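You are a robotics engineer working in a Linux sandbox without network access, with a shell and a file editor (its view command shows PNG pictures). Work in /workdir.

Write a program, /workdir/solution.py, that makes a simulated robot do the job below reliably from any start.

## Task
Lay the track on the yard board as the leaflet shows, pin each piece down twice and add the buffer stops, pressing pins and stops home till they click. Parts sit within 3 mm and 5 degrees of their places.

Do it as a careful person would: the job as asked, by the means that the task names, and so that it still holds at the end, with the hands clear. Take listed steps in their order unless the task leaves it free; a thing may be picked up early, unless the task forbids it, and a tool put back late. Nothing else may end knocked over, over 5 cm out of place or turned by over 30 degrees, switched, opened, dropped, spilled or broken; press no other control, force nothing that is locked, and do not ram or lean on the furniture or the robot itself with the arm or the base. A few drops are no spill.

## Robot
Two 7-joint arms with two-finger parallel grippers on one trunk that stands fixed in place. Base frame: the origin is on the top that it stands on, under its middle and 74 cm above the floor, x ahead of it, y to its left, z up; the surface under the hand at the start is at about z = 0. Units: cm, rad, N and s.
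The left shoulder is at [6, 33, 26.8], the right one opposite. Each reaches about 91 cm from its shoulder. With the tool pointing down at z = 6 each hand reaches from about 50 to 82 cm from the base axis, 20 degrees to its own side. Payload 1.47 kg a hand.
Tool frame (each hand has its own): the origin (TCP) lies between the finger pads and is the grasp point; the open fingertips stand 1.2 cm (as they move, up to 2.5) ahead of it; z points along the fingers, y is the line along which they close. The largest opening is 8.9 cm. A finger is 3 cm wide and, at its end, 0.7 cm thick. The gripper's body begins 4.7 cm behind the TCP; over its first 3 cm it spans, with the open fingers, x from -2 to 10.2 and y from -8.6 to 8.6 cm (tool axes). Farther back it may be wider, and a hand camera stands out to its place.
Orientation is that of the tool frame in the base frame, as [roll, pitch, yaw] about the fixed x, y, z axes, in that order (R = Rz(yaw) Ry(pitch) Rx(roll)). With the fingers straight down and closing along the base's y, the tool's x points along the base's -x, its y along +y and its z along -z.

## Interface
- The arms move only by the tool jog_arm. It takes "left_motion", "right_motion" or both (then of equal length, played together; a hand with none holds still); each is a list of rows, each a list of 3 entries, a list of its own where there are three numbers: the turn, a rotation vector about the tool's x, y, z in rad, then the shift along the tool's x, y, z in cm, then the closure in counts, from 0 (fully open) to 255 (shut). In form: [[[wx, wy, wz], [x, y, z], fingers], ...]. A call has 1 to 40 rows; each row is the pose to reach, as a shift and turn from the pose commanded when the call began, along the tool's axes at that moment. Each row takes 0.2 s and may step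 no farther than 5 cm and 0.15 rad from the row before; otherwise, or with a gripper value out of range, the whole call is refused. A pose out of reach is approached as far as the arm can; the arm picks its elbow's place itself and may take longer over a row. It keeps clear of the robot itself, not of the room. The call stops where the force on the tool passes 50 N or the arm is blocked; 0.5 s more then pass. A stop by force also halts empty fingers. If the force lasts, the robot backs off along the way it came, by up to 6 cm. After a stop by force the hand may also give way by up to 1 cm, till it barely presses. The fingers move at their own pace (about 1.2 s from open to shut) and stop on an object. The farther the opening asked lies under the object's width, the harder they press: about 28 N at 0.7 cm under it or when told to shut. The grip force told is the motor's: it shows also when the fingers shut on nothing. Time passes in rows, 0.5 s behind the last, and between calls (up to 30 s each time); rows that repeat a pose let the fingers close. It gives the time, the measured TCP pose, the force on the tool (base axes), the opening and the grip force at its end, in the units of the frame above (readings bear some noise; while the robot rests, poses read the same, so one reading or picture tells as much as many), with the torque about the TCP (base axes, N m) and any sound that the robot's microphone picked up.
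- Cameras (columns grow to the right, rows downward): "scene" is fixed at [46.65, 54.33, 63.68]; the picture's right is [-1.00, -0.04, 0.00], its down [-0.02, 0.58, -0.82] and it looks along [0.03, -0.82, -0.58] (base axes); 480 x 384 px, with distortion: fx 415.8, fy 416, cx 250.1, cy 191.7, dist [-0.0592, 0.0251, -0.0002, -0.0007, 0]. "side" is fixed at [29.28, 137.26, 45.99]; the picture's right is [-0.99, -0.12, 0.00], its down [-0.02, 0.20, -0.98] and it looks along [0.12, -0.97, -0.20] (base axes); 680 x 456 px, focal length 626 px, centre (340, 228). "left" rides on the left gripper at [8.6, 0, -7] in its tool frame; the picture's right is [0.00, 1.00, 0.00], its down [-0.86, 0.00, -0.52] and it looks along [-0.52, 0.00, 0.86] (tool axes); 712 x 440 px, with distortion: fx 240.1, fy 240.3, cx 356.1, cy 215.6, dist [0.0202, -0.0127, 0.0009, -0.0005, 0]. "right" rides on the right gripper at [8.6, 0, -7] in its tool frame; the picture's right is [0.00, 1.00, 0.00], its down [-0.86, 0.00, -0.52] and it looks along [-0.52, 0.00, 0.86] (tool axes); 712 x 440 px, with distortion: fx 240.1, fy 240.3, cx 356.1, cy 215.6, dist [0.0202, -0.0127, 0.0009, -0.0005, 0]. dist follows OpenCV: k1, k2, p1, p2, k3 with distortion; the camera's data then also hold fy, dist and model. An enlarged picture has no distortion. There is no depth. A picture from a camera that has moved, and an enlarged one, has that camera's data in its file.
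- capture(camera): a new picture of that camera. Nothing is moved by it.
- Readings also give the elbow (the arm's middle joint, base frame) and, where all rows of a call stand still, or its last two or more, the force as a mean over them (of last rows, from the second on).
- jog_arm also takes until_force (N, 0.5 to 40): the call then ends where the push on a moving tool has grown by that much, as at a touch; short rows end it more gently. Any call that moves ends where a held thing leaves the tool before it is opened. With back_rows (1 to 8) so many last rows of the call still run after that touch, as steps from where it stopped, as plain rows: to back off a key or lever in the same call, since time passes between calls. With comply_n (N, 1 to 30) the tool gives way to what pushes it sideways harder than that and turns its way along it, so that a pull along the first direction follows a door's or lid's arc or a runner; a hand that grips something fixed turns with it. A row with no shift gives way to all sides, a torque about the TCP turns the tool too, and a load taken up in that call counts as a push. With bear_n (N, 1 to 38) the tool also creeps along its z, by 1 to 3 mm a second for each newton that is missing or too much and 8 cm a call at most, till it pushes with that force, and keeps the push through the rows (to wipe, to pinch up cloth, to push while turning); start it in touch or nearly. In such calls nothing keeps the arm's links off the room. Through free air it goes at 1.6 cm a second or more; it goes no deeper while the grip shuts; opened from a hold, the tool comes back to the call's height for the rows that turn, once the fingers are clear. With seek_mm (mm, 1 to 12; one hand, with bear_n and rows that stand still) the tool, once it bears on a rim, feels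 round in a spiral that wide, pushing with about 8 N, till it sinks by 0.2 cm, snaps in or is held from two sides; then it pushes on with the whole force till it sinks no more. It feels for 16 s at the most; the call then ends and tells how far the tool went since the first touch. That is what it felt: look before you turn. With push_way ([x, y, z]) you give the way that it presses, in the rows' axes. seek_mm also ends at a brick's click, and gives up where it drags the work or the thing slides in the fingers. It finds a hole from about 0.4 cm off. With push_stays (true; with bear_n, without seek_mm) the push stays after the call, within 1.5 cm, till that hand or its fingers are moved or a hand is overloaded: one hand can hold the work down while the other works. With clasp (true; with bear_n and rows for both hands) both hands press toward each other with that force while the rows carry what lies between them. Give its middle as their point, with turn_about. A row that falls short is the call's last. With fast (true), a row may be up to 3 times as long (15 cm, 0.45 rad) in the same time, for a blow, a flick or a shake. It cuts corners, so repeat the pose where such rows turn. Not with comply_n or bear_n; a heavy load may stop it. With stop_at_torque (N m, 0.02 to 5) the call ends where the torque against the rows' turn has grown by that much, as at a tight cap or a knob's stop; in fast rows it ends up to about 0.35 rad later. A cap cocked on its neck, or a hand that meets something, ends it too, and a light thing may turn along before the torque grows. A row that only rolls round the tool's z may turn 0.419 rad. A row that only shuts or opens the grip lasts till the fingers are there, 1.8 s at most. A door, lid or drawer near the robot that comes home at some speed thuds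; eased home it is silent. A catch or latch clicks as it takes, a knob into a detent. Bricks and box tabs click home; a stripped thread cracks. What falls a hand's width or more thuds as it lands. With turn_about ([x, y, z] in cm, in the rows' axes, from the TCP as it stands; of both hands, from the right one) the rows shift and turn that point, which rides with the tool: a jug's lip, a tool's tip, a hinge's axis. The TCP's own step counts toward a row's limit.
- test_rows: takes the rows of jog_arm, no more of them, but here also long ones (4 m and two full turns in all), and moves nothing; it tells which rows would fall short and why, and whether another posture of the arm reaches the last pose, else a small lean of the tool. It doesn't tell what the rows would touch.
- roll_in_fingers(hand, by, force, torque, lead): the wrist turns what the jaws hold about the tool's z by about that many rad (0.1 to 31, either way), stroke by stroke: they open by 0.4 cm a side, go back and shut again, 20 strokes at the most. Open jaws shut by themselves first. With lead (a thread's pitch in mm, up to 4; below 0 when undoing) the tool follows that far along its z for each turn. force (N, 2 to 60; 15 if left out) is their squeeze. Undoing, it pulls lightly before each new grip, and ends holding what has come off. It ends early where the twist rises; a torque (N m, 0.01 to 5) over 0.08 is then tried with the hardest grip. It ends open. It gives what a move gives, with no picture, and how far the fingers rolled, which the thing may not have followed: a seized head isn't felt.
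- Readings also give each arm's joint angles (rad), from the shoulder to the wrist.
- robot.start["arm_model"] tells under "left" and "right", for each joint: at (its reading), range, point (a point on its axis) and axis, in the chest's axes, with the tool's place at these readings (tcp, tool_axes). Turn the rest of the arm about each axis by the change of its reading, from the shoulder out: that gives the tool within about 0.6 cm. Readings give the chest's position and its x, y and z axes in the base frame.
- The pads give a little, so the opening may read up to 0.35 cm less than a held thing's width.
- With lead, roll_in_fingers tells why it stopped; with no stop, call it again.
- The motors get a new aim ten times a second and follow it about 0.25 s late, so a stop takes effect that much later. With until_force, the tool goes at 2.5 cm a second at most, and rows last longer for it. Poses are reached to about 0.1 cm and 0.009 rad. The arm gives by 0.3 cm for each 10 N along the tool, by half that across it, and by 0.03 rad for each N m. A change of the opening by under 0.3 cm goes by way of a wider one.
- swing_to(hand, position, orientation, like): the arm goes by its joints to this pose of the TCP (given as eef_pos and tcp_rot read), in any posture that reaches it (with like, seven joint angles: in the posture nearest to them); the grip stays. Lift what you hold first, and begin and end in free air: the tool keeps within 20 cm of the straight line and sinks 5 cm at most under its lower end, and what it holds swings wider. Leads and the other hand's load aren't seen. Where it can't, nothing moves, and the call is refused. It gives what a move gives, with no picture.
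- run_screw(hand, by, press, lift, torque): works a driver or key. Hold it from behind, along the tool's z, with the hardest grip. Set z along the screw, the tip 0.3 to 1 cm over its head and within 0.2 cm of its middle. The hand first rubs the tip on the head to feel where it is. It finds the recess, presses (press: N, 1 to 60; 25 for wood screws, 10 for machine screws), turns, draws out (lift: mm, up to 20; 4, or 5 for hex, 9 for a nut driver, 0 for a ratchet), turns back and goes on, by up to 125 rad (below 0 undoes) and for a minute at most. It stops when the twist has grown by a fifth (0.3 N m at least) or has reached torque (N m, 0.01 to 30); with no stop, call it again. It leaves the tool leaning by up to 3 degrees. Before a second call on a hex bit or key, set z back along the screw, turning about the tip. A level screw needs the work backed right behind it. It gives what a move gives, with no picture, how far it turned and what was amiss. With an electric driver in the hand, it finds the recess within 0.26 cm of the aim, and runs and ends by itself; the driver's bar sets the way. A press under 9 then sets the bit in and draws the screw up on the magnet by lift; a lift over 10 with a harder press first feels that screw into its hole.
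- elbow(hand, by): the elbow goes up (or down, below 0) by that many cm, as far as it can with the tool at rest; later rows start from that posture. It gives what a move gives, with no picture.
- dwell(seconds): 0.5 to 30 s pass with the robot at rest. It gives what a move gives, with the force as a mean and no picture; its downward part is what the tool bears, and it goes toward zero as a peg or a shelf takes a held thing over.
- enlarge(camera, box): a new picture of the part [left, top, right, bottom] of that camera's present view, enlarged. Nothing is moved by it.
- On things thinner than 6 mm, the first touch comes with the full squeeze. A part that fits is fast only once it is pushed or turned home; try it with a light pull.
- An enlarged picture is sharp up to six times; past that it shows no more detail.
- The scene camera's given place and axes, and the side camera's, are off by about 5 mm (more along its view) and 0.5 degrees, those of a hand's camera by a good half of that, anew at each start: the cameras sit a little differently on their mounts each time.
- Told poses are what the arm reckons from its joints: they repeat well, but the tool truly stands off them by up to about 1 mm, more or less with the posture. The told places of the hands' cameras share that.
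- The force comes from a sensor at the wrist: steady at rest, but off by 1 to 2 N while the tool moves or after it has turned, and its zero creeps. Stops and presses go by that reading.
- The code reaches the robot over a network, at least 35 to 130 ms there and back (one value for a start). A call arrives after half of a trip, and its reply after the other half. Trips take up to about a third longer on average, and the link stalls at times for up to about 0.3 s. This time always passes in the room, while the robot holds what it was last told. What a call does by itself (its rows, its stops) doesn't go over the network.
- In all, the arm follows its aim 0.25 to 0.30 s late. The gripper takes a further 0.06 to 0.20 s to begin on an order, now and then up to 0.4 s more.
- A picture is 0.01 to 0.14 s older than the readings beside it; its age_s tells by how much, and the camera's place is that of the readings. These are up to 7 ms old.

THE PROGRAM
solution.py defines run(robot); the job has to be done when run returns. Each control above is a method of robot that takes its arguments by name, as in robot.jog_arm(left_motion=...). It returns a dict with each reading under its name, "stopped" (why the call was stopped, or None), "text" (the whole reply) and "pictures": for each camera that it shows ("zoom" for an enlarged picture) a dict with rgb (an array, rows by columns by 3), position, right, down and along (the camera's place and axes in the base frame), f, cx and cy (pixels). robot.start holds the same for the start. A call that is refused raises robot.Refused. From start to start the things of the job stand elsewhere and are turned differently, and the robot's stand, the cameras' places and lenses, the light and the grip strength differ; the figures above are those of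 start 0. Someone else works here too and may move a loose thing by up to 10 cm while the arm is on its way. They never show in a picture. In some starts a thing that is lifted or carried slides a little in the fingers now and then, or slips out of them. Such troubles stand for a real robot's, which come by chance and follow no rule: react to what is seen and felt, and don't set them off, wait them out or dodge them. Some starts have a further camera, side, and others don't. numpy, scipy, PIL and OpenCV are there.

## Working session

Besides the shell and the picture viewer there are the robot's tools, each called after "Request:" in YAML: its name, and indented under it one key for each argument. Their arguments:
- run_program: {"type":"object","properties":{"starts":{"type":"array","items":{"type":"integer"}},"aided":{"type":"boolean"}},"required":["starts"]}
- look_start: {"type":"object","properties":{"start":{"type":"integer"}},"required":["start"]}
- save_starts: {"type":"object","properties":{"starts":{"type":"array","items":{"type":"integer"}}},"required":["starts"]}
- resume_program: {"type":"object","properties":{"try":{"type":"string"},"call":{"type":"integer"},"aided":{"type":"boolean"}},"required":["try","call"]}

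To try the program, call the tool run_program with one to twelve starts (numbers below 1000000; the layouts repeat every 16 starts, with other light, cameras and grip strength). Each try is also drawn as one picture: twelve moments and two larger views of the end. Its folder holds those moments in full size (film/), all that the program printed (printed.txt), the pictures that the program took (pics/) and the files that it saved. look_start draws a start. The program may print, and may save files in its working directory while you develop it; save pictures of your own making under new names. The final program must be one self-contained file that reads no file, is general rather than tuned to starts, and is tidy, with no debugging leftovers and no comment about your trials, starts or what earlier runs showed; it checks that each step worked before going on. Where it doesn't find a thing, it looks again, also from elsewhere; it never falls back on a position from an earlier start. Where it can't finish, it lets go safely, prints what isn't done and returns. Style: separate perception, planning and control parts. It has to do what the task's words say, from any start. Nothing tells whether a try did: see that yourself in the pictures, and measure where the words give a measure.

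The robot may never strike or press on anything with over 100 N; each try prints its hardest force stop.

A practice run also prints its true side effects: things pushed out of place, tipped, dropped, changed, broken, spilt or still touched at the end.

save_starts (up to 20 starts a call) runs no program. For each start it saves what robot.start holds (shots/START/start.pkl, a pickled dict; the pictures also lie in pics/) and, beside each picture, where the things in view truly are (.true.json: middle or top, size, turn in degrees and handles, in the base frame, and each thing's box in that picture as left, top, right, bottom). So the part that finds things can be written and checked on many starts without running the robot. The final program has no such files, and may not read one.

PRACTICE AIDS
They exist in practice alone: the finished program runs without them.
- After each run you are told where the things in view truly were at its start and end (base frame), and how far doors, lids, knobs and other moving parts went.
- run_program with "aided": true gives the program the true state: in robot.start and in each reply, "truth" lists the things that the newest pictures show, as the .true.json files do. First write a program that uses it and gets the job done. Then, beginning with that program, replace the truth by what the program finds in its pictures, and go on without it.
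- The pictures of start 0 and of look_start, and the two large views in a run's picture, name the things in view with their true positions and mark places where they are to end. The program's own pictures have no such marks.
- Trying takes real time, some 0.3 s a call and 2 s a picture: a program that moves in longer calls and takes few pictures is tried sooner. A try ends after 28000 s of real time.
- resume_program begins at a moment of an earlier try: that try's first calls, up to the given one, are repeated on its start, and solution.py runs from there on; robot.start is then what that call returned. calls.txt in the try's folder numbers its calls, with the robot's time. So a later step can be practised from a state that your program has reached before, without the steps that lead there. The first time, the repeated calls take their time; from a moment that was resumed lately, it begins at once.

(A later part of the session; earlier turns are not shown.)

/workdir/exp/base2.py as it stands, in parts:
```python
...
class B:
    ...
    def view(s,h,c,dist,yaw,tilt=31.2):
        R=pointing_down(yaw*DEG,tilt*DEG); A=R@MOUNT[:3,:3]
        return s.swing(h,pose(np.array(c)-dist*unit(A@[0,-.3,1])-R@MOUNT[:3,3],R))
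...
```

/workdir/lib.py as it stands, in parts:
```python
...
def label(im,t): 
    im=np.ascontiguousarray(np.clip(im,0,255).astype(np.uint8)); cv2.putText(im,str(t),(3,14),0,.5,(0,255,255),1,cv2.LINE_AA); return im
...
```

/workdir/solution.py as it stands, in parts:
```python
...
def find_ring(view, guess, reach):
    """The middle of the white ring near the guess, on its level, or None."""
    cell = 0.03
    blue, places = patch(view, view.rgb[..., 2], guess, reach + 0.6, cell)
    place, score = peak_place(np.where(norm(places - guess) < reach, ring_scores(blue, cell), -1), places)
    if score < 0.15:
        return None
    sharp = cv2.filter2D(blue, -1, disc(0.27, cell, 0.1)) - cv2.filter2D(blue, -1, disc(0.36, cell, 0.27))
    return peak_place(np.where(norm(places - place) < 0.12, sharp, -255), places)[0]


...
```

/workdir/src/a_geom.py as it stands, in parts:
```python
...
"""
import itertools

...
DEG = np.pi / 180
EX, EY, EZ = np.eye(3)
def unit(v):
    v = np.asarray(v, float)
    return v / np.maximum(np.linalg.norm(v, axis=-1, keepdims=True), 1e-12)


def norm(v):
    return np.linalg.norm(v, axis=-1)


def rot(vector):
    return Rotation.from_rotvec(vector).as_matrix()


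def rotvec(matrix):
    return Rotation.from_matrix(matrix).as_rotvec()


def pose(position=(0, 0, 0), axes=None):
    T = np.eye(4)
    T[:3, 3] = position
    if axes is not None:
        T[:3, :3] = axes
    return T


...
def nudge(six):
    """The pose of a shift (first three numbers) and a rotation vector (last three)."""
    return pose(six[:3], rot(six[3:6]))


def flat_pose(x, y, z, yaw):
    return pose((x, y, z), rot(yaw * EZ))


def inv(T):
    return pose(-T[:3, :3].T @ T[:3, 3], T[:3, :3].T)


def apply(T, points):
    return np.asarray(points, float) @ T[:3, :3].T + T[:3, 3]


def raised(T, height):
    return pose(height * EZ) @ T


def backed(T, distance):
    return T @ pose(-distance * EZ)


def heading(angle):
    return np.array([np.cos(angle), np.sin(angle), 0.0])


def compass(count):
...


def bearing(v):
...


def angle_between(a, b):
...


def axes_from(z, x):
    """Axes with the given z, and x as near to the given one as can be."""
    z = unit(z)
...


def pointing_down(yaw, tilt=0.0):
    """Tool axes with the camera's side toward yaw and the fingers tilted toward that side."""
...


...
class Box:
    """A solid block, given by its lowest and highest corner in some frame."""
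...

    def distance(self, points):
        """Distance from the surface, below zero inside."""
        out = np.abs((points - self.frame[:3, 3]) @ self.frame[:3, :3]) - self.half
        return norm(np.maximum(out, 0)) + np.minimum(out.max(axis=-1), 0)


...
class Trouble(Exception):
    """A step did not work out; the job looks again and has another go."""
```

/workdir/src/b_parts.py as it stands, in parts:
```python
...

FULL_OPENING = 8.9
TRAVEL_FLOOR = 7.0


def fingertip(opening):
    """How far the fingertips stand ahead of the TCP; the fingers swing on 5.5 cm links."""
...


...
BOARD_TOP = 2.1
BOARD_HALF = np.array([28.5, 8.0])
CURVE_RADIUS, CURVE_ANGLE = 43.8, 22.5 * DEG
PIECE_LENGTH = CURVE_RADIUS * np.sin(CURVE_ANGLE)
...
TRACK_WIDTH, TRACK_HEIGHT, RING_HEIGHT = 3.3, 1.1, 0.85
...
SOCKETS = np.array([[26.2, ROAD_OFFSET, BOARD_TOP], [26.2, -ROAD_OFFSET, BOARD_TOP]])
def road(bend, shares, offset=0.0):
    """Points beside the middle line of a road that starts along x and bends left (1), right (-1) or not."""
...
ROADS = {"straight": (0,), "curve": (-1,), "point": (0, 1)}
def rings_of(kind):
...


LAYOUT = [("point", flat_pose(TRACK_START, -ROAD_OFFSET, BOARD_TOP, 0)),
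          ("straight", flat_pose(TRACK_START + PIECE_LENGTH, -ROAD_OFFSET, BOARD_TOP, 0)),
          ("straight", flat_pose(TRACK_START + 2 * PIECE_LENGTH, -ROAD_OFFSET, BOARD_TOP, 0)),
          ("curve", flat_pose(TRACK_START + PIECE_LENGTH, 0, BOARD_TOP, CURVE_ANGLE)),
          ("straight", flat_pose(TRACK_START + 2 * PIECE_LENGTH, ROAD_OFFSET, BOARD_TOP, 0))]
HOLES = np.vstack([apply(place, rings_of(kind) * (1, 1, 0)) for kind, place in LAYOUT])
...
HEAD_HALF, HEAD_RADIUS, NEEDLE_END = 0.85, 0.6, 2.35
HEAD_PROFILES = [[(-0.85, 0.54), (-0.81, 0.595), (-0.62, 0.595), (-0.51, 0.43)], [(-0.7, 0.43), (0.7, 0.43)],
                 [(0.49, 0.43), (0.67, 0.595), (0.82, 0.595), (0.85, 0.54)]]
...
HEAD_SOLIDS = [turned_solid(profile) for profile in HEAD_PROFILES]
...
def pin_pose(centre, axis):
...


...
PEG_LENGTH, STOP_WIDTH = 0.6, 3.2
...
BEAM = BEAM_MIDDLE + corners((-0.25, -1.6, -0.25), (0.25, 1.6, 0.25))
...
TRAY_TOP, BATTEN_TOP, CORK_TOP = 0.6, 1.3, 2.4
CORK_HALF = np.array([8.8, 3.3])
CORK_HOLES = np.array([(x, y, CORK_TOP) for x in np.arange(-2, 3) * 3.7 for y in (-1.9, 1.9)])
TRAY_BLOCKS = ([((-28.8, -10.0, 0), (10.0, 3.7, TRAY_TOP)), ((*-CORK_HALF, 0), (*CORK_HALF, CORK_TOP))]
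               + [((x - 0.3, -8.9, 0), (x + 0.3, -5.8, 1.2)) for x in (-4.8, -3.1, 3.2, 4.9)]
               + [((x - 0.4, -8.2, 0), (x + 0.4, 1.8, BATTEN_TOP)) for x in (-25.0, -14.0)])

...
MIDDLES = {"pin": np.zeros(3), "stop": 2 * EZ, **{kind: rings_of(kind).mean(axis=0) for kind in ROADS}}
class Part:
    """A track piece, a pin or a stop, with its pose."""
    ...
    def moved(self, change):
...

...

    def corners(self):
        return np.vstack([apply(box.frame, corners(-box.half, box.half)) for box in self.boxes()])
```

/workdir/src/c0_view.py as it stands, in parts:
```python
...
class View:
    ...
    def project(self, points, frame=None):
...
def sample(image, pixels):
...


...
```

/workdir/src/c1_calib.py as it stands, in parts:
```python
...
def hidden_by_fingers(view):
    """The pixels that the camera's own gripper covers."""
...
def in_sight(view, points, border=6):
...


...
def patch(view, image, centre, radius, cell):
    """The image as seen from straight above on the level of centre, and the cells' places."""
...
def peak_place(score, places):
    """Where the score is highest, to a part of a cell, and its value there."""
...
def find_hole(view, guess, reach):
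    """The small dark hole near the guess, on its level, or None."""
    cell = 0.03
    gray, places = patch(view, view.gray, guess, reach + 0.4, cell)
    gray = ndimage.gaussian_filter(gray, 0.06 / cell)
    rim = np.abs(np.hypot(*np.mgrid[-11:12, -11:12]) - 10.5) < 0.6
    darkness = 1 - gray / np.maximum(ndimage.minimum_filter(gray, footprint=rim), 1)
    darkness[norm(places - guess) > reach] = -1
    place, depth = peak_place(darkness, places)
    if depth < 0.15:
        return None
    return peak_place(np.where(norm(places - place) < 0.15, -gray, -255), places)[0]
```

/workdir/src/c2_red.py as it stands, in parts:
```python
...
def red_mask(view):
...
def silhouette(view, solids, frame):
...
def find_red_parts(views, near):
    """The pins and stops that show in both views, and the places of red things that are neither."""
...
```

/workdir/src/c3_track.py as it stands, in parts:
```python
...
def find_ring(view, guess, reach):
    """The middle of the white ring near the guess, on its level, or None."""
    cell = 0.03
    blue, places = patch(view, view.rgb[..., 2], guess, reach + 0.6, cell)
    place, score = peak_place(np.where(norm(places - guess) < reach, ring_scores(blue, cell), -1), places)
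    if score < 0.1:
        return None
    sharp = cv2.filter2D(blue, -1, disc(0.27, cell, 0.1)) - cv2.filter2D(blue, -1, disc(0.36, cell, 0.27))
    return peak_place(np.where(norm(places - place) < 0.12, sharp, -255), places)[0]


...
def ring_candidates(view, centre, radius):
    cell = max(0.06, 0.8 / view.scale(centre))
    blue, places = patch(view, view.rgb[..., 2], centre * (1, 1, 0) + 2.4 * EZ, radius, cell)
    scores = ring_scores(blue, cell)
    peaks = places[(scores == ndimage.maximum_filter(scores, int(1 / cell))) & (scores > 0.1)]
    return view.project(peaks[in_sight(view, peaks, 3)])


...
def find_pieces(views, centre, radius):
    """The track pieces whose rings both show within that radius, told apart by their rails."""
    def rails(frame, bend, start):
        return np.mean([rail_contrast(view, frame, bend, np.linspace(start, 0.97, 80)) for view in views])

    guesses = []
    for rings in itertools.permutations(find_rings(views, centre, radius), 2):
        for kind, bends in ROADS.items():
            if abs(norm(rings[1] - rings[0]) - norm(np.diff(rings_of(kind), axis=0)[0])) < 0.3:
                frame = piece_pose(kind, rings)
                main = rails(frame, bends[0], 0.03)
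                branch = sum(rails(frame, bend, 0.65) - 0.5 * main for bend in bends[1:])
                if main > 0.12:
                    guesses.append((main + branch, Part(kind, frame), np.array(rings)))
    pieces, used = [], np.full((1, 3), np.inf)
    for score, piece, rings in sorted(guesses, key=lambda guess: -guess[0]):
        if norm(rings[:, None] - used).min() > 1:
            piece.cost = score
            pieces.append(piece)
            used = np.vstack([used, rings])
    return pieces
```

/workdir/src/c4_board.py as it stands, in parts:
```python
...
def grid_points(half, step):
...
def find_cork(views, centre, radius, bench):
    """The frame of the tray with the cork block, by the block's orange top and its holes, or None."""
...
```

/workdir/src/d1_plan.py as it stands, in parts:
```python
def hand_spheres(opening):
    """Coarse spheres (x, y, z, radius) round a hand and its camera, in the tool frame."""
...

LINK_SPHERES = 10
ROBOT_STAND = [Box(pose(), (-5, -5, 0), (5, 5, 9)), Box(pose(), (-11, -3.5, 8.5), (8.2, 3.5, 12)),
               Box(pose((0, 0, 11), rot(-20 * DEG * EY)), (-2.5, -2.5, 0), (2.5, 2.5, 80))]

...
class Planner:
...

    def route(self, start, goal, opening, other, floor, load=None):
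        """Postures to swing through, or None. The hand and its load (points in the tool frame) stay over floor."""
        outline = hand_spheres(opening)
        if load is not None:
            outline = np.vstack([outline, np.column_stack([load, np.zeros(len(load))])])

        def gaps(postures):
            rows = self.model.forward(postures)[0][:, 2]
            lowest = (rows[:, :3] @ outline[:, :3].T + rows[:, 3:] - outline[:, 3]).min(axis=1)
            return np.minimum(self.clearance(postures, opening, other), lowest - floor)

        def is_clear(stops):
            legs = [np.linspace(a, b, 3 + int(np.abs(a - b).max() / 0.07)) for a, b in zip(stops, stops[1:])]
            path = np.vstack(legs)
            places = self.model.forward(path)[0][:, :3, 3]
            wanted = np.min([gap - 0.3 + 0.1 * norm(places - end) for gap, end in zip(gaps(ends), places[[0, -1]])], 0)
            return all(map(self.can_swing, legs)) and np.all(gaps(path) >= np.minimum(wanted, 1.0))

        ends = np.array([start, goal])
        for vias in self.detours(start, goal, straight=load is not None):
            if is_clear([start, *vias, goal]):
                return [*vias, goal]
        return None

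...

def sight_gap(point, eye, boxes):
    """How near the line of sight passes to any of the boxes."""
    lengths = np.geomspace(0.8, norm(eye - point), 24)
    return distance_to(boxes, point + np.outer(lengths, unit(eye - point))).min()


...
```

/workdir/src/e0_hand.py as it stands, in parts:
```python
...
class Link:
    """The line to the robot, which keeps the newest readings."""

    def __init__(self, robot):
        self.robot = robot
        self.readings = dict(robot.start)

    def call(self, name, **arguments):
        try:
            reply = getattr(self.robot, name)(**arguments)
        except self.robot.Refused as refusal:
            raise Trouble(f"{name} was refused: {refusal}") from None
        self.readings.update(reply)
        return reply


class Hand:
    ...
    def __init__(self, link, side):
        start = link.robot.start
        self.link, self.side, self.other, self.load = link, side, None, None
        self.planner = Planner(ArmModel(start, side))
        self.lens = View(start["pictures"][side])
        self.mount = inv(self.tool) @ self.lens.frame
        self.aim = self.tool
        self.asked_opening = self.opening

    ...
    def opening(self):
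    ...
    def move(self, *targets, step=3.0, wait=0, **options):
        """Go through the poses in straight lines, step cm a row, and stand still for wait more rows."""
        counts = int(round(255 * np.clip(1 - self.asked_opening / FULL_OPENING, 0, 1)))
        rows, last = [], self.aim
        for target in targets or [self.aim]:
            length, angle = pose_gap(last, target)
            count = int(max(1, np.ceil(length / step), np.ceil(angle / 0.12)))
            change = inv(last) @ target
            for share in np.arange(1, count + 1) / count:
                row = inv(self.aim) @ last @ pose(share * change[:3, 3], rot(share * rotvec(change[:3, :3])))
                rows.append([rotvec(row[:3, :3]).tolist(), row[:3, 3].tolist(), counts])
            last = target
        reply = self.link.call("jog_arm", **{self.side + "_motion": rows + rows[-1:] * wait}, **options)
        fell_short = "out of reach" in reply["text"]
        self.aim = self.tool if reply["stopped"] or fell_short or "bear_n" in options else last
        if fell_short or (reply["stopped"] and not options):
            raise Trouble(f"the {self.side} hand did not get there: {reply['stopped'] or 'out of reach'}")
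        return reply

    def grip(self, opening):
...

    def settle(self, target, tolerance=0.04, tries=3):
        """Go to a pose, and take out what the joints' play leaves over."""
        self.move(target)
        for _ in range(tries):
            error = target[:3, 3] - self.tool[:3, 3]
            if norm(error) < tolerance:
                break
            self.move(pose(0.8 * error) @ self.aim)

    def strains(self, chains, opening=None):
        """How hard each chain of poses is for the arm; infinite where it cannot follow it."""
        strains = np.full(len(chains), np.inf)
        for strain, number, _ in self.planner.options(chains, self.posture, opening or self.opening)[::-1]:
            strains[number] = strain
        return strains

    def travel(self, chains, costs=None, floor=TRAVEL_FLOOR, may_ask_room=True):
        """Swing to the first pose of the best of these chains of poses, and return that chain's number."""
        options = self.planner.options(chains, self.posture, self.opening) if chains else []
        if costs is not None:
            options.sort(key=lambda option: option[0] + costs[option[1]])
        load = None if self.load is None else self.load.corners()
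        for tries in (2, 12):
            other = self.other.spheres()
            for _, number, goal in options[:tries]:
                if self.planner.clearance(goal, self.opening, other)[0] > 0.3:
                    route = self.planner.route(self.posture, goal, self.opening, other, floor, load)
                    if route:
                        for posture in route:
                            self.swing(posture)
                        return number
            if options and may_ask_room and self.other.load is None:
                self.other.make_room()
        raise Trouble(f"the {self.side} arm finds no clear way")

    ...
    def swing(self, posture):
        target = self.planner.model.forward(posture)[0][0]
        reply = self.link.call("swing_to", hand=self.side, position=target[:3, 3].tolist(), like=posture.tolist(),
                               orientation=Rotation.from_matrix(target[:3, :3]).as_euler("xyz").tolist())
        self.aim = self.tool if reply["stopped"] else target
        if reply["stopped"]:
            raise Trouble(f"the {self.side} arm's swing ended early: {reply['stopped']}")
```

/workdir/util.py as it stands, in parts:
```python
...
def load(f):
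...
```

View /workdir/v/a.png

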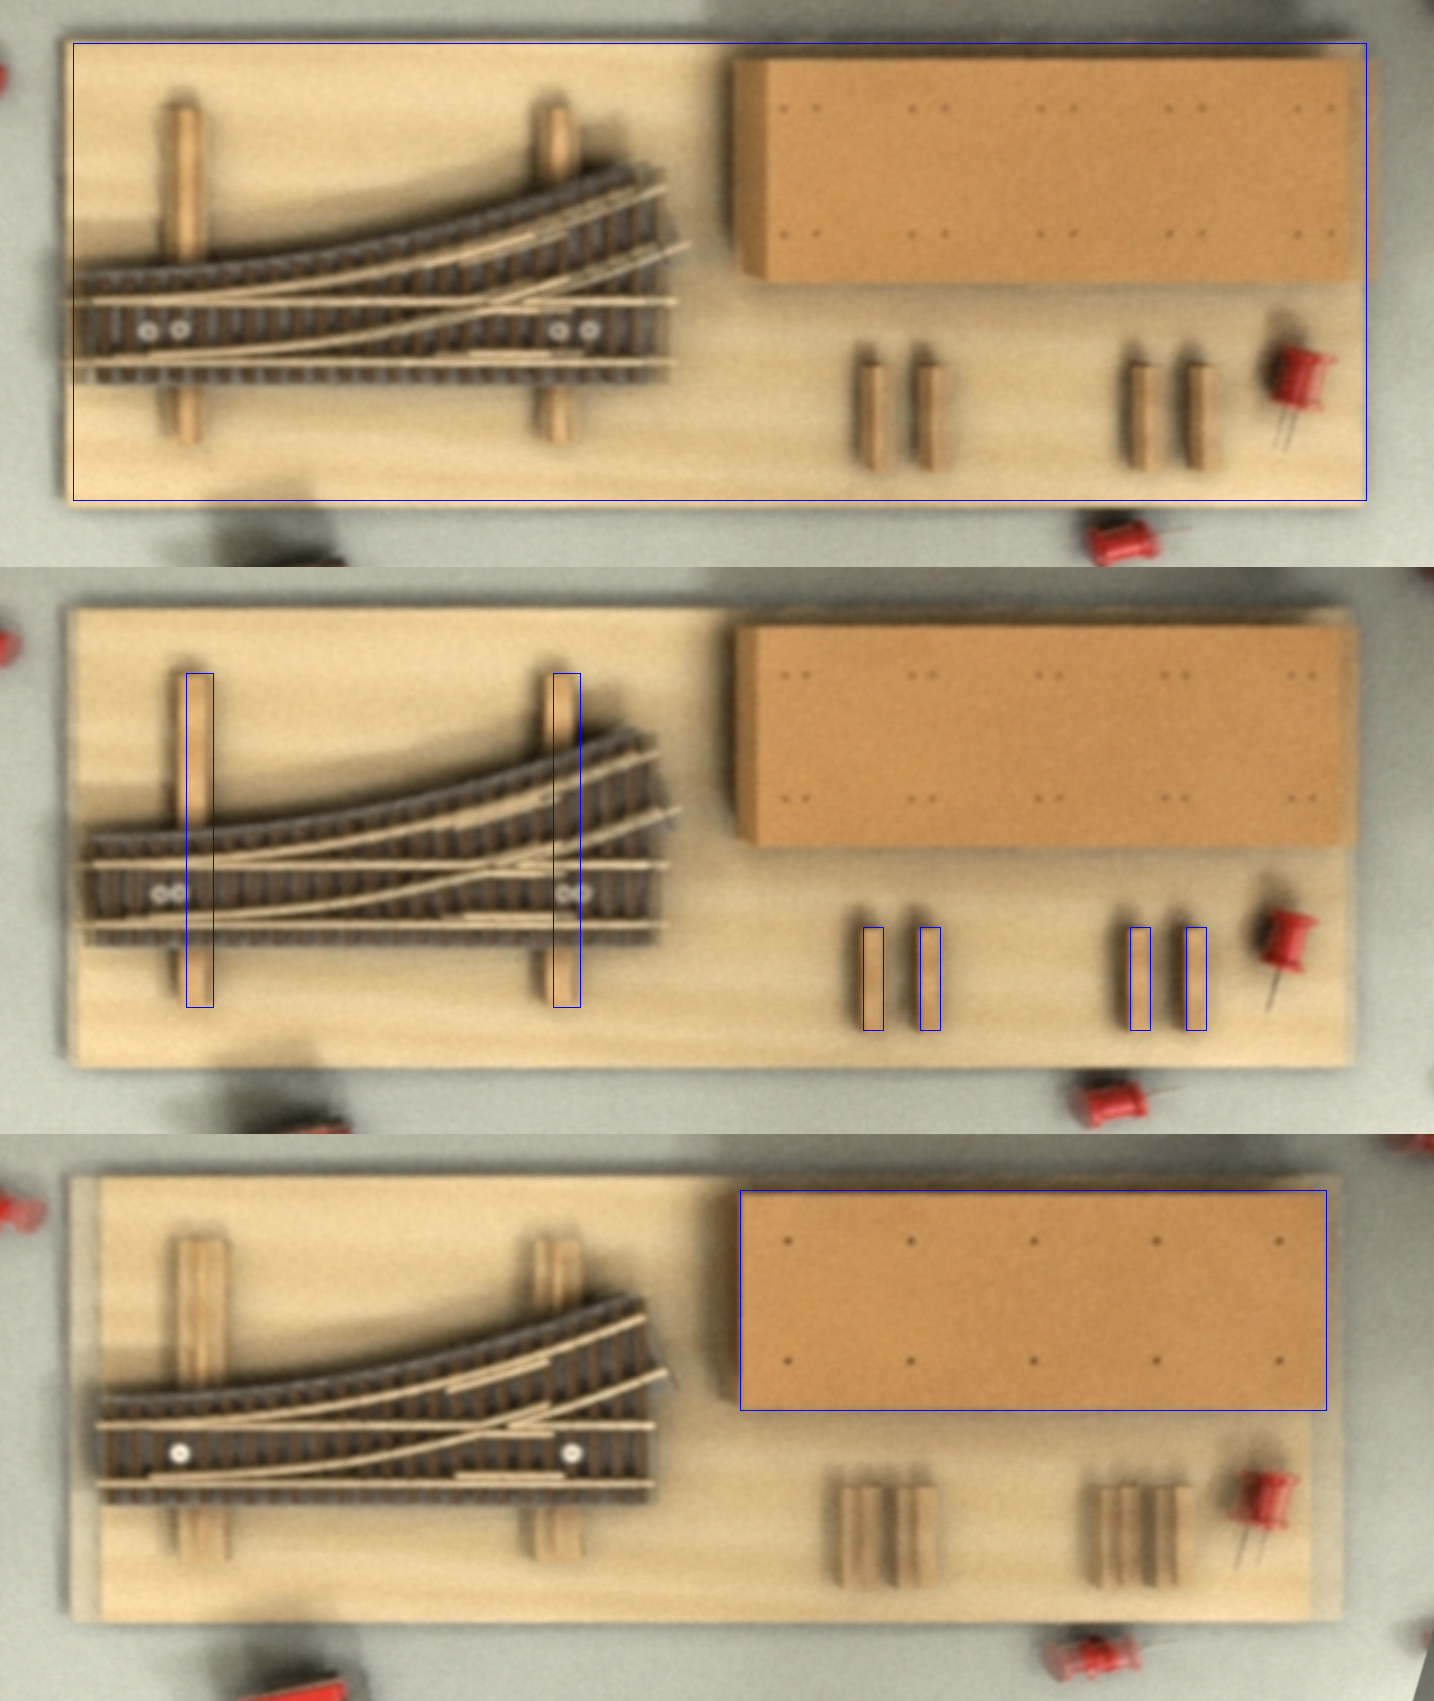

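```bash
cd /workdir && python3 - <<'E'
def sub(f,*prs):
    s=open(f).read()
    for a,b in prs:
        assert a in s,(f,a); s=s.replace(a,b)
    open(f,'w').write(s)
sub('src/b_parts.py',("(-1.9, 1.9)","(-1.8, 1.8)"),("(-28.8, -10.0, 0), (10.0, 3.7,","(-29.0, -10.2, 0), (10.0, 3.8,"),("(-25.0, -14.0)","(-25.3, -14.25)"),
 ("TRAVEL_FLOOR = 7.0\n",""),("np.vstack([apply(box.frame, corners(-box.half, box.half)) for box in self.boxes()])","np.vstack([box.corners() for box in self.boxes()])"))
open('src/b_parts.py','a').write('''# The leaflet's steps in their order, each as the part in its place on the board.
PIECES = [Part(kind, place) for kind, place in LAYOUT]
PINS = [Part("pin", pin_pose(hole + (RING_HEIGHT + HEAD_HALF) * EZ, -EZ)) for hole in HOLES]
STOPS = [Part("stop", pose(socket - PEG_LENGTH * EZ)) for socket in SOCKETS]
STEPS = PIECES[:1] + PINS[:2] + PIECES[1:] + PINS[2:] + STOPS


''')
sub('src/a_geom.py',('''    def distance(self, points):''','''    def corners(self):
        return apply(self.frame, corners(-self.half, self.half))

    def distance(self, points):'''))
sub('src/c3_track.py',("if score < 0.1:","if score < 0.15:"),("(scores > 0.1)","(scores > 0.13)"),("if main > 0.12:","if main + branch > 0.36:"))
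sub('src/c1_calib.py',("    if depth < 0.15:\n        return None\n    return peak_place(np.where(norm(places - place) < 0.15, -gray, -255), places)[0]\n",'''    if depth < 0.15:
        return None
    return peak_place(np.where(norm(places - place) < 0.15, -gray, -255), places)[0]


def find_socket(view, guess, reach):
    """The middle of the dark socket near the guess, on its level, or None."""
    cell = 0.03
    gray, places = patch(view, view.gray, guess, reach + 1.2, cell)
    labels = ndimage.label(ndimage.gaussian_filter(gray, 1.5) < 0.68 * np.median(gray))[0]
    inside = labels == np.bincount(labels[norm(places - guess) < 0.5], minlength=2)[1:].argmax() + 1
    return places[inside].mean(axis=0) if 0.8 < inside.sum() * cell ** 2 < 2.4 else None
'''))
sub('src/d1_plan.py',('''def sight_gap(point, eye, boxes):
    """How near the line of sight passes to any of the boxes."""
    lengths = np.geomspace(0.8, norm(eye - point), 24)''','''def sight_gap(point, eye, boxes):
    """How near the line of sight passes to any of the boxes."""
    lengths = np.geomspace(1.2, norm(eye - point), 24)'''),
('''opening, other, floor, load=None):
        """Postures to swing through, or None. The hand and its load (points in the tool frame) stay over floor."""''','''opening, other, load=None):
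        """Postures to swing through, or None. The hand and its load (points in the tool frame) pass over the kit."""'''),("lowest - floor)","lowest - (CARRY_HEIGHT - 1.7))"),
("LINK_SPHERES = 10\n","LINK_SPHERES = 10\nCARRY_HEIGHT = 6.2\n"))
s=open('src/e0_hand.py').read()
s=s.replace("costs=None, floor=TRAVEL_FLOOR, may","costs=None, may").replace("other, floor, load)","other, load)")
i=s.index('    def settle(');j=s.index('    def strains(')
s=s[:i]+'''    def settle(self, *targets):
        """Go through the poses, and at the last take out what the joints' play leaves over."""
        self.move(*targets)
        for _ in range(3):
            error = inv(self.tool) @ targets[-1]
            shift, twist = error[:3, 3], rotvec(error[:3, :3])
            if norm(shift) < 0.05 and norm(twist) < 0.004:
                break
            self.move(self.aim @ nudge(0.8 * np.r_[shift, twist]))

    def shift(self, *offsets, **options):
        """Move by these offsets from the present aim, one after the other."""
        return self.move(*(pose(offset) @ self.aim for offset in offsets), **options)

    def lower(self, depth, step=0.2, force=4.0):
        """Go down that far or until the hand meets something, and tell whether it did."""
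        return bool(self.shift(-depth * EZ, step=max(step, depth / 38), until_force=force)["stopped"])

    def press(self, force, unloaded, most=1.5):
        """Push down bit by bit until the hand bears that force more than unloaded; tell whether something clicked."""
        top, clicks = self.tool[2, 3], self.link.clicks
        for _ in range(16):
            missing = force - (self.force - unloaded)[2]
            if missing < 0.5 or top - self.tool[2, 3] > most:
                break
            self.shift(-np.clip(missing / 30, 0.12, 0.4) * EZ, wait=1)
        return self.link.clicks > clicks

    def ease(self):
        """Stop pushing."""
        self.move(self.tool, step=0.5)

    def rise(self):
        """Go straight up until the fingers and what they hold are over everything on the table."""
        height = CARRY_HEIGHT - lowest_point(self.aim, self.opening, self.load)
        if height > 0.2:
            self.shift(min(height, 1.5) * EZ / 2, min(height, 1.5) * EZ, height * EZ, step=1.6)

    def check_grip(self):
        """Make sure that the fingers still hold their load."""
        if self.load is not None and self.opening < max(0.6 * self.held_width, self.held_width - 0.8):
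            self.lost_at, self.load = self.tool[:3, 3], None
            raise Trouble(f"the {self.side} hand lost its load")

    def let_go(self, room=1.2):
        """Open the fingers, and return the part as it was left."""
        part, self.load = self.load.moved(self.tool), None
        self.grip(self.opening + room)
        return part

'''+s[j:]
s=s.replace("self.link, self.side, self.other, self.load = link, side, None, None","self.link, self.side, self.other = link, side, None\n        self.load, self.held_width, self.lost_at = None, 0.0, None")
s=s.replace('''reply["stopped"] or fell_short or "bear_n" in options else last
''','''reply["stopped"] or fell_short else last
        self.check_grip()
''').replace('''        self.aim = self.tool if reply["stopped"] else target
''','''        self.aim = self.tool if reply["stopped"] else target
        self.check_grip()
''').replace('''        self.readings = dict(robot.start)
''','''        self.readings = dict(robot.start)
        self.clicks = 0
''').replace('''        self.readings.update(reply)
''','''        self.readings.update(reply)
        heard = " ".join(line for line in reply["text"].splitlines() if line.startswith("heard"))
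        self.clicks += "snap" in heard or "click" in heard
''').replace('"""The line to the robot, which keeps the newest readings."""','"""The line to the robot, which keeps the newest readings and counts the clicks that it hears."""')
open('src/e0_hand.py','w').write(s)
E
cat > src/c5_scene.py <<'E'
def shows(view, part, least=0.5):
    """Whether the view shows the part in that pose."""
    if part.kind in ROADS:
        rings = apply(part.frame, rings_of(part.kind))
        return all(find_ring(view, ring, 0.45) is not None for ring in rings[in_sight(view, rings, 12)])
    shape = silhouette(view, HEAD_SOLIDS if part.kind == "pin" else [BEAM[1::2]], part.frame) & ~hidden_by_fingers(view)
    return np.sum(shape & red_mask(view)) >= least * shape.sum()


def pin_slide(view, pin):
    """How far the lower rim of a pin between the fingers shows from where it should, in cm."""
    toward_eye = unit(np.cross(np.cross(pin[:3, 2], view.eye - pin[:3, 3]), pin[:3, 2]))
    rim = apply(pin, 0.82 * EZ) + HEAD_RADIUS * toward_eye
    sideways = np.cross(pin[:3, 2], toward_eye)
    steps = np.arange(-60, 121) * 0.01
    line = rim + np.outer(steps, np.cross(unit(view.eye - rim), sideways))
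    pixels = view.project(line + np.linspace(-0.2, 0.2, 9)[:, None, None] * sideways)
    red = sample(np.float32(red_mask(view)), pixels).mean(axis=0) > 0.4
    return steps[np.cumsum(red - 0.4).argmax()]


def settled(part):
    """The part set level on the nearest of the kit's surfaces, if it was seen nearly so."""
    def nearest(height, levels, within):
        level = min(levels, key=lambda level: abs(level - height))
        return level if abs(level - height) < within else height

    frame, levels = part.frame.copy(), (0, TRAY_TOP, BOARD_TOP, CORK_TOP)
    if part.kind == "pin":
        if abs(frame[2, 2]) < 0.1:
            frame = pin_pose(frame[:3, 3], frame[:3, 2] * (1, 1, 0))
            frame[2, 3] = nearest(frame[2, 3] - HEAD_RADIUS, levels, 0.25) + HEAD_RADIUS
        elif abs(frame[2, 2]) > np.cos(4 * DEG):
            frame = pin_pose(frame[:3, 3], frame[2, 2] * EZ)
    elif frame[2, 2] > np.cos(1.5 * DEG):
        height = nearest(part.middle[2] - MIDDLES[part.kind][2], (0, TRAY_TOP, BATTEN_TOP, BOARD_TOP), 0.3)
        frame = flat_pose(*frame[:2, 3], height, bearing(frame[:3, 0]))
    return Part(part.kind, frame)


class Scene:
    """What is known of the things on the table."""

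    def __init__(self, board, bench):
        self.board, self.bench, self.tray = board, bench, None
        self.loose, self.doubts = [], []
        self.done, self.measured = [], {}

    def goal(self, step):
        """The part of that step in its place: as measured from close by, or else by the board's pose."""
        return step.moved(self.measured.get(step, self.board))

    def fixtures(self):
        boxes = [Box(self.board, (*-BOARD_HALF, 0), (*BOARD_HALF, BOARD_TOP))]
        return boxes + [Box(self.tray, low, high) for low, high in TRAY_BLOCKS if self.tray is not None]

    def boxes(self, without=None):
        parts = [part for part in self.loose if part is not without] + [self.goal(step) for step in self.done]
        return self.fixtures() + [box for part in parts for box in part.boxes()]

    def is_pinned(self, piece):
        first = 2 * PIECES.index(piece)
        return any(pin in self.done for pin in PINS[first:first + 2])

    def in_cork(self, pin):
        return self.tray is not None and norm(apply(self.tray, CORK_HOLES + EZ) - pin.middle).min() < 0.9

    def needle_sorted(self, part):
        """An upright pin points down only over a hole, and no needle reaches under the table."""
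        if part.kind != "pin":
            return part
        if abs(part.frame[2, 2]) > 0.9:
            over_hole = self.in_cork(part) or norm((apply(self.board, HOLES) - part.middle)[:, :2]).min() < 0.7
            wrong = over_hole == (part.frame[2, 2] > 0)
        else:
            wrong = apply(part.frame, NEEDLE_END * EZ)[2] < -0.4
        return Part("pin", pin_pose(part.middle, -part.frame[:3, 2])) if wrong else part

    def update(self, views, centre, radius):
        """Take in what two views show round that centre, and return the loose parts seen there."""
        def covered(part):
            size = {"pin": 1.1, "stop": 2.0}.get(part.kind, 0.8)
            middles = apply(part.frame, rings_of(part.kind)) if part.kind in ROADS else [part.middle]
            points = np.array([middle + size * heading(angle) for middle in middles for angle in compass(6)])
            return (norm(part.middle - centre) < 1.25 * radius and (part.kind not in ROADS or radius > 8)
                    and all(in_sight(view, points, 2).all() for view in views))

        def among(part, others):
            return any(other.kind == part.kind and norm(other.middle - part.middle) < 1 for other in others)

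        seen, doubts = find_red_parts(views, centre)
        if radius > 8:
            seen += find_pieces(views, centre, radius + 8)
        if radius > 12:
            tray = find_cork(views, centre, radius, self.bench)
            self.tray = self.tray if tray is None else tray
        for step in list(self.done):
            goal = self.goal(step)
            if covered(goal) and not (step in PIECES and self.is_pinned(step)) and not any(shows(view, goal) for view in views):
                self.done.remove(step)
        fitted = [self.goal(step) for step in self.done]
        seen = [settled(self.needle_sorted(part)) for part in seen if covered(part) and not among(part, fitted)]
        self.loose = [part for part in self.loose if not covered(part) and not among(part, seen)] + seen
        self.doubts = [point for point in self.doubts if norm(point - centre) > 0.8 * radius]
        self.doubts += [point for point in doubts if covered(Part("pin", pose(point)))
                        and all(norm(point - part.middle) > 1.6 for part in fitted)]
        return seen


E
cat > src/d2_grasp.py <<'E'
class Relief:
    """The heights of the things on the table, as a map."""

    CELL = 0.1

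    def __init__(self, bench, boxes):
        self.to_map = inv(bench @ pose((-70, -45, 0)))
        heights = np.zeros((750, 1500), np.float32)
        for points in sorted((box.corners() for box in boxes), key=lambda points: points[:, 2].max()):
            cells = np.round(apply(self.to_map, points)[:, :2] / self.CELL).astype(np.int32)
            cv2.fillConvexPoly(heights, cv2.convexHull(cells), float(points[:, 2].max()))
        self.maps = {0: heights}

    def at(self, points, margin=0.0):
        """The greatest height within that margin of each point."""
        if margin not in self.maps:
            self.maps[margin] = ndimage.maximum_filter(self.maps[0], 2 * round(margin / self.CELL) + 1)
        cells = np.round(apply(self.to_map, points)[..., :2] / self.CELL).astype(int)
        cells = np.clip(cells, 0, np.array(self.maps[0].shape[::-1]) - 1)
        return self.maps[margin][cells[..., 1], cells[..., 0]]


Grasp = collections.namedtuple("Grasp", "name tool width opening cost")


def grasps_at(name, tips, axes, width, cost):
    """Grasps with the middle of the shut fingertips at that point, from a roomy and from a narrow opening."""
    tool = backed(pose(tips, axes), fingertip(width))
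    return [Grasp(name, tool, width, width + room, cost + extra) for room, extra in ((1.4, 0), (0.7, 1))]


def needle_grasps(pin):
    """Ways to hold a lying pin by its needle, with the head standing out on the side away from the camera."""
    axis = pin.frame[:3, 2]
    if not -0.3 < axis[2] < 0.75:
        return []
    axes = axes_from(axis[2] * axis - EZ, axis)
    return [grasp for depth, cost in ((0.48, 0), (0.33, 1.5)) for gap in (0.2, 0.5) for grasp in grasps_at(
        "needle", pin.middle + axes @ (HEAD_HALF + gap + FINGER_HALF, 0, depth), axes, 0.14, cost + 3 * (gap - 0.2))]


def top_grasps(pin):
    """Ways to hold a pin that stands on its needle just as it is pushed home."""
    axis = pin.frame[:3, 2]
    if axis[2] > -0.9:
        return []
    return [grasp for yaw in compass(12) for grasp in grasps_at(
        "top", pin.middle + HEAD_GRIP * axis, axes_from(axis, heading(yaw)), 2 * HEAD_RADIUS, 0)]


def head_grasps(pin):
    """Ways to lift a pin by its head, across it or by its two flat ends."""
    axis, grasps = pin.frame[:3, 2], []
    upright = abs(axis[2]) > 0.9
    for yaw, tilt, offset, depth in itertools.product(bearing(axis) + compass(12 if upright else 2), (0, 25, -20),
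                                                      (0, 0.7, -0.7, 1.3, -1.3), (0.45, 0.28, 0.1)):
        axes = pointing_down(yaw, tilt * DEG)
        cost = abs(tilt) / 15 + 1.2 * offset ** 2 + (2 if upright else 14) * (0.45 - depth)
        grasps += grasps_at("across", pin.middle + axes @ (offset, 0, depth), axes, 2 * HEAD_RADIUS, cost)
    if abs(axis[2]) < 0.6:
        for side, offset, tilt in itertools.product((-1, 1), (0, 0.6, -0.6, 1.0, -1.0, 1.25, -1.25), (0, 15)):
            axes = axes_from(axis[2] * axis - EZ, side * np.cross(EZ, axis)) @ rot(tilt * DEG * EY)
            cost = 2 + offset ** 2 + tilt / 8
            grasps += grasps_at("ends", pin.middle + axes @ (offset, 0, -0.17), axes, 2 * HEAD_HALF, cost)
    return grasps


def stop_grasps(stop):
    """Ways to hold a stop: across its width with the beam toward the camera to fit it, or anyhow to move it."""
    grasps, axes = [], stop.frame[:3, :3]
    if axes[2, 2] > 0.999:
        for tilt, offset, height in itertools.product((0, 15, -15), (0, 0.6, -0.6), (1.0, 1.5)):
            tips = apply(stop.frame, (offset, 0, height + FINGER_HALF * np.sin(abs(tilt) * DEG)))
            cost = abs(tilt) / 10 + abs(offset) + 3 * (height - 1)
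            grasps += grasps_at("fit", tips, axes @ pointing_down(np.pi, tilt * DEG), STOP_WIDTH, cost)
    middle = apply(stop.frame, 1.45 * EZ)
    for closing, width, extra in ((axes[:, 1], STOP_WIDTH, 0), (axes[:, 0], 2.5, 3)):
        if abs(closing[2]) < 0.6:
            for side, tilt, offset, depth in itertools.product((-1, 1), (0, 25, 45, -25), (0, 0.8, -0.8), (0.5, 0, -0.4)):
                tool = axes_from(closing[2] * closing - EZ, side * np.cross(EZ, closing)) @ rot(tilt * DEG * EY)
                still_off = angle_between(setting_way(stop.moved(inv(pose(axes=tool)))), -axes[:, 2] @ tool)
                cost = 8 + extra + abs(tilt) / 25 + abs(offset) - 3 * depth + 6 * still_off
                grasps += grasps_at("move", middle + tool @ (offset, 0, depth), tool, width, cost)
    return grasps


def piece_grasps(piece):
    """Ways to hold a track piece across its road so that the hand's camera sees both rings."""
    bend, grasps = ROADS[piece.kind][0], []
    best, lengths = (4.0, (4.0, 4.6, 5.2)) if piece.kind == "point" else (8.4, np.arange(3.4, 13.5))
    for length, back, tilt in itertools.product(lengths, (0, np.pi), (0, 7, 14, 21, 28)):
        share = length / PIECE_LENGTH
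        extra = (length + FINGER_HALF) ** 2 / (2 * CURVE_RADIUS) if piece.kind == "point" else 0.0
        tips = road(bend, share, extra / 2) + (0.38 + FINGER_HALF * np.sin(tilt * DEG)) * EZ
        axes = piece.frame[:3, :3] @ pointing_down(bend * CURVE_ANGLE * share + back, tilt * DEG)
        cost = 0.25 * abs(length - best) + (tilt / 9) ** 2
        for grasp in grasps_at("fit", apply(piece.frame, tips), axes, TRACK_WIDTH + extra, cost):
            sight = apply(inv(grasp.tool) @ piece.frame, rings_of(piece.kind)) - CAMERA_PLACE
            angles = np.arctan2(-sight[:, 0], sight[:, 2])
            if -6.5 * DEG < angles.min() and angles.max() < 65 * DEG:
                grasps.append(grasp)
    return grasps


def finger_undersides(width, opening):
    """Points under all that the fingers sweep as they shut from that opening, in the tool frame."""
    tip, points = max(fingertip(width), fingertip(opening)), []
    for half, thickness, back in ((FINGER_HALF - 0.05, 0.72, 0), (1.1, 1.45, 1.0), (1.6, 2.2, 3.6)):
        points += [(x, side * y, tip - back) for x in np.linspace(-half, half, 13) for side in (-1, 1)
                   for y in np.linspace(width / 2, opening / 2 + thickness, 6)]
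    return np.array(points + [(x, side * (opening / 2 + y), tip - back) for x in (-FINGER_HALF, FINGER_HALF)
                              for side in (-1, 1) for y in (0, 0.7) for back in np.arange(0.4, 3, 0.4)])


def hand_is_clear(relief, tool, opening):
    """Whether the gripper's body and camera stay over the things on the table."""
    spheres = hand_spheres(opening)
    spheres = spheres[spheres[:, 2] < -3]
    centres = apply(tool, spheres[:, :3])
    return np.all(centres[:, 2] - spheres[:, 3] > relief.at(centres, 2.0) + 0.3)


def clear_grasps(grasps, relief):
    """Those of the grasps for which the hand has room, the dearer the tighter it is."""
    undersides = {key: finger_undersides(*key) for key in {(grasp.width, grasp.opening) for grasp in grasps}}
    clear = []
    for grasp in grasps:
        points = apply(grasp.tool, undersides[grasp.width, grasp.opening])
        for margin, extra in ((0.6, 0), (0.3, 0.7), (0.1, 3), (0, 7)):
            if np.all(points[:, 2] > relief.at(points, margin) + 0.04):
                if hand_is_clear(relief, grasp.tool, grasp.opening):
                    clear.append(grasp._replace(cost=grasp.cost + extra))
                break
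    return clear


def lowest_point(tool, opening, load=None):
    """The height of the lowest point of the fingers and their load."""
    points = corners((-FINGER_HALF, -opening / 2 - 0.7, 0), (FINGER_HALF, opening / 2 + 0.7, fingertip(opening)))
    if load is not None:
        shape = np.vstack([*HEAD_SOLIDS, NEEDLE_END * EZ])
        points = np.vstack([points, apply(load.frame, shape) if load.kind == "pin" else load.corners()])
    return apply(tool, points)[:, 2].min()


def hovering(tool, opening, load=None):
    """The pose straight over this one at which the hand is carried about."""
    return raised(tool, max(1.5, CARRY_HEIGHT - lowest_point(tool, opening, load)))


def setting_way(load):
    """The direction in the tool frame that should point down as the load is set on the table."""
    axis = load.frame[:3, 2]
    if load.kind != "pin":
        down = -axis
    else:
        down = -EX if abs(axis[2]) > 0.85 else unit(EZ - axis[2] * axis)
    lean = min(angle_between(down, EZ), (50 if down[0] < 0 else 30) * DEG)
    return np.cos(lean) * EZ + np.sin(lean) * unit(down * (1, 1, 0))


def free_spots(scene, relief, size, shoulders):
    """Flat, empty spots of that radius on the table or the tray, the best for both arms first."""
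    spots = apply(scene.bench, grid_points((28, 13), 1.0) + (32, -9, 0))
    levels = Relief(scene.bench, scene.fixtures()).at(spots)
    rim = relief.at(spots[:, None] + 0.7 * size * np.array([heading(angle) for angle in compass(12)]))
    good = (relief.at(spots, size) < levels + 0.01) & (rim.min(axis=1) > levels - 0.01) & (np.abs(levels - BOARD_TOP) > 0.01)
    spots[:, 2] = levels
    cost = sum(0.2 * np.maximum(0, np.abs(norm((spots - shoulder)[:, :2]) - 48) - 14) for shoulder in shoulders)
    cost += 0.3 * np.maximum(0, 20 - norm(spots)) + 0.5 * levels + 0.04 * np.abs(apply(inv(scene.bench), spots)[:, 1] + 8)
    chosen = []
    for spot in spots[good][np.argsort(cost[good])]:
        if all(norm(spot - other) > 4 for other in chosen):
            chosen.append(spot)
    return chosen[:5]


def setting_poses(load, opening, spots, relief):
    """Tool poses that set the load down on one of the spots, and their costs."""
    down, poses, costs = setting_way(load), [], []
    middle = apply(load.frame, 1.2 * EZ) if load.kind == "pin" else load.middle
    for (rank, spot), yaw in itertools.product(enumerate(spots), compass(12)):
        axes = pointing_down(yaw) @ axes_from(down, EX).T
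        tool = pose(spot - axes @ middle, axes)
        tool = raised(tool, spot[2] + 0.05 - lowest_point(tool, opening, load))
        if hand_is_clear(relief, tool, opening + 1.5):
            poses.append(tool)
            costs.append(0.5 * rank)
    return poses, costs


def taking_poses(pin, giver):
    """For the hand that takes a pin from the other: two poses to look from, the way in, and the grasp."""
    grasp = backed(pose(apply(pin, HEAD_GRIP * EZ), axes_from(pin[:3, 2], giver[:3, 2])), fingertip(2 * HEAD_RADIUS))
    return [grasp @ pose((2.5, side, -6.5)) for side in (-6.5, 6.5)] + [backed(grasp, 2.2), grasp]


def offering_poses(load, bench):
    """Poses, low over the middle of the table, in which the left hand holds a pin's head out to the right one."""
    poses, costs = [], []
    for along, aside, yaw in itertools.product((14, 20, 26, 32, 38, 44), (-6, -12), (0, 20, -20, 40, -40)):
        axes = pointing_down((90 + yaw) * DEG, -41 * DEG)
        poses.append(pose(apply(bench, (along, aside, CARRY_HEIGHT + 2.4)) - axes @ load.middle, axes))
        costs.append(abs(along - 38) / 15 + abs(aside) / 20 + abs(yaw) / 60)
    return poses, costs


def holding_poses(scene, relief, pin):
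    """Poses in which shut fingers, leaning away from a pin in the cork, hold its tray down; and their costs."""
    poses, costs = [], []
    for spot in apply(scene.tray, grid_points(CORK_HALF - 1.3, 1.9)) + CORK_TOP * EZ:
        away = (spot - pin.middle) * (1, 1, 0)
        if 4.5 < norm(away) < 8 and relief.at(spot, 2.0) < CORK_TOP + 0.1:
            for yaw in bearing(-away) + np.array([0, 35, -35, 70, -70]) * DEG:
                axes = pointing_down(yaw, 48 * DEG)
                tool = pose(spot - axes @ (-FINGER_HALF, 0, fingertip(0)), axes)
                if hand_is_clear(relief, tool, 0):
                    poses.append(tool)
                    costs.append(0.3 * norm(away) + 2 * heading(yaw) @ unit(away))
    return poses, costs


def search_offsets(first, spacing):
    """Where to try next round a spot that was missed: along the first direction, then all round."""
    angles = bearing(first) + np.array([0, 180, 60, 240, 120, 300]) * DEG
    return [np.zeros(3)] + [spacing * heading(angle) for angle in angles] + [side * 2 * spacing * unit(first) for side in (1, -1)]


E
sed -i 's/^import itertools$/import collections\nimport itertools/' src/a_geom.py
python3 - <<'E'
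s=open('/workdir/src/b_parts.py').read()
s=s.replace("FULL_OPENING = 8.9\n","FULL_OPENING, FINGER_HALF = 8.9, 1.6\nCAMERA_PLACE = np.array([8.6, 0, -7])\n")
s=s.replace("HEAD_PROFILES =","HEAD_GRIP = 0.48  # how far down the head the fingertips may reach without meeting the rails\nHEAD_PROFILES =")
open('/workdir/src/b_parts.py','w').write(s)
E
grep -h "heard" runs/01*/log.txt | head -3 | cut -c1-200
```

```text
# 107 jog_a r t 263.9 [66.34, -55.88, 5.69] F [0.1, -0.4, 6.5] w 1.16 27.8   ['heard: snap']
# 49 jog_a r t 333.5 [26.41, -25.47, 4.99] F [-3.7, 3.5, 6.3] w 3.2 28.2   ['heard: snap']
```

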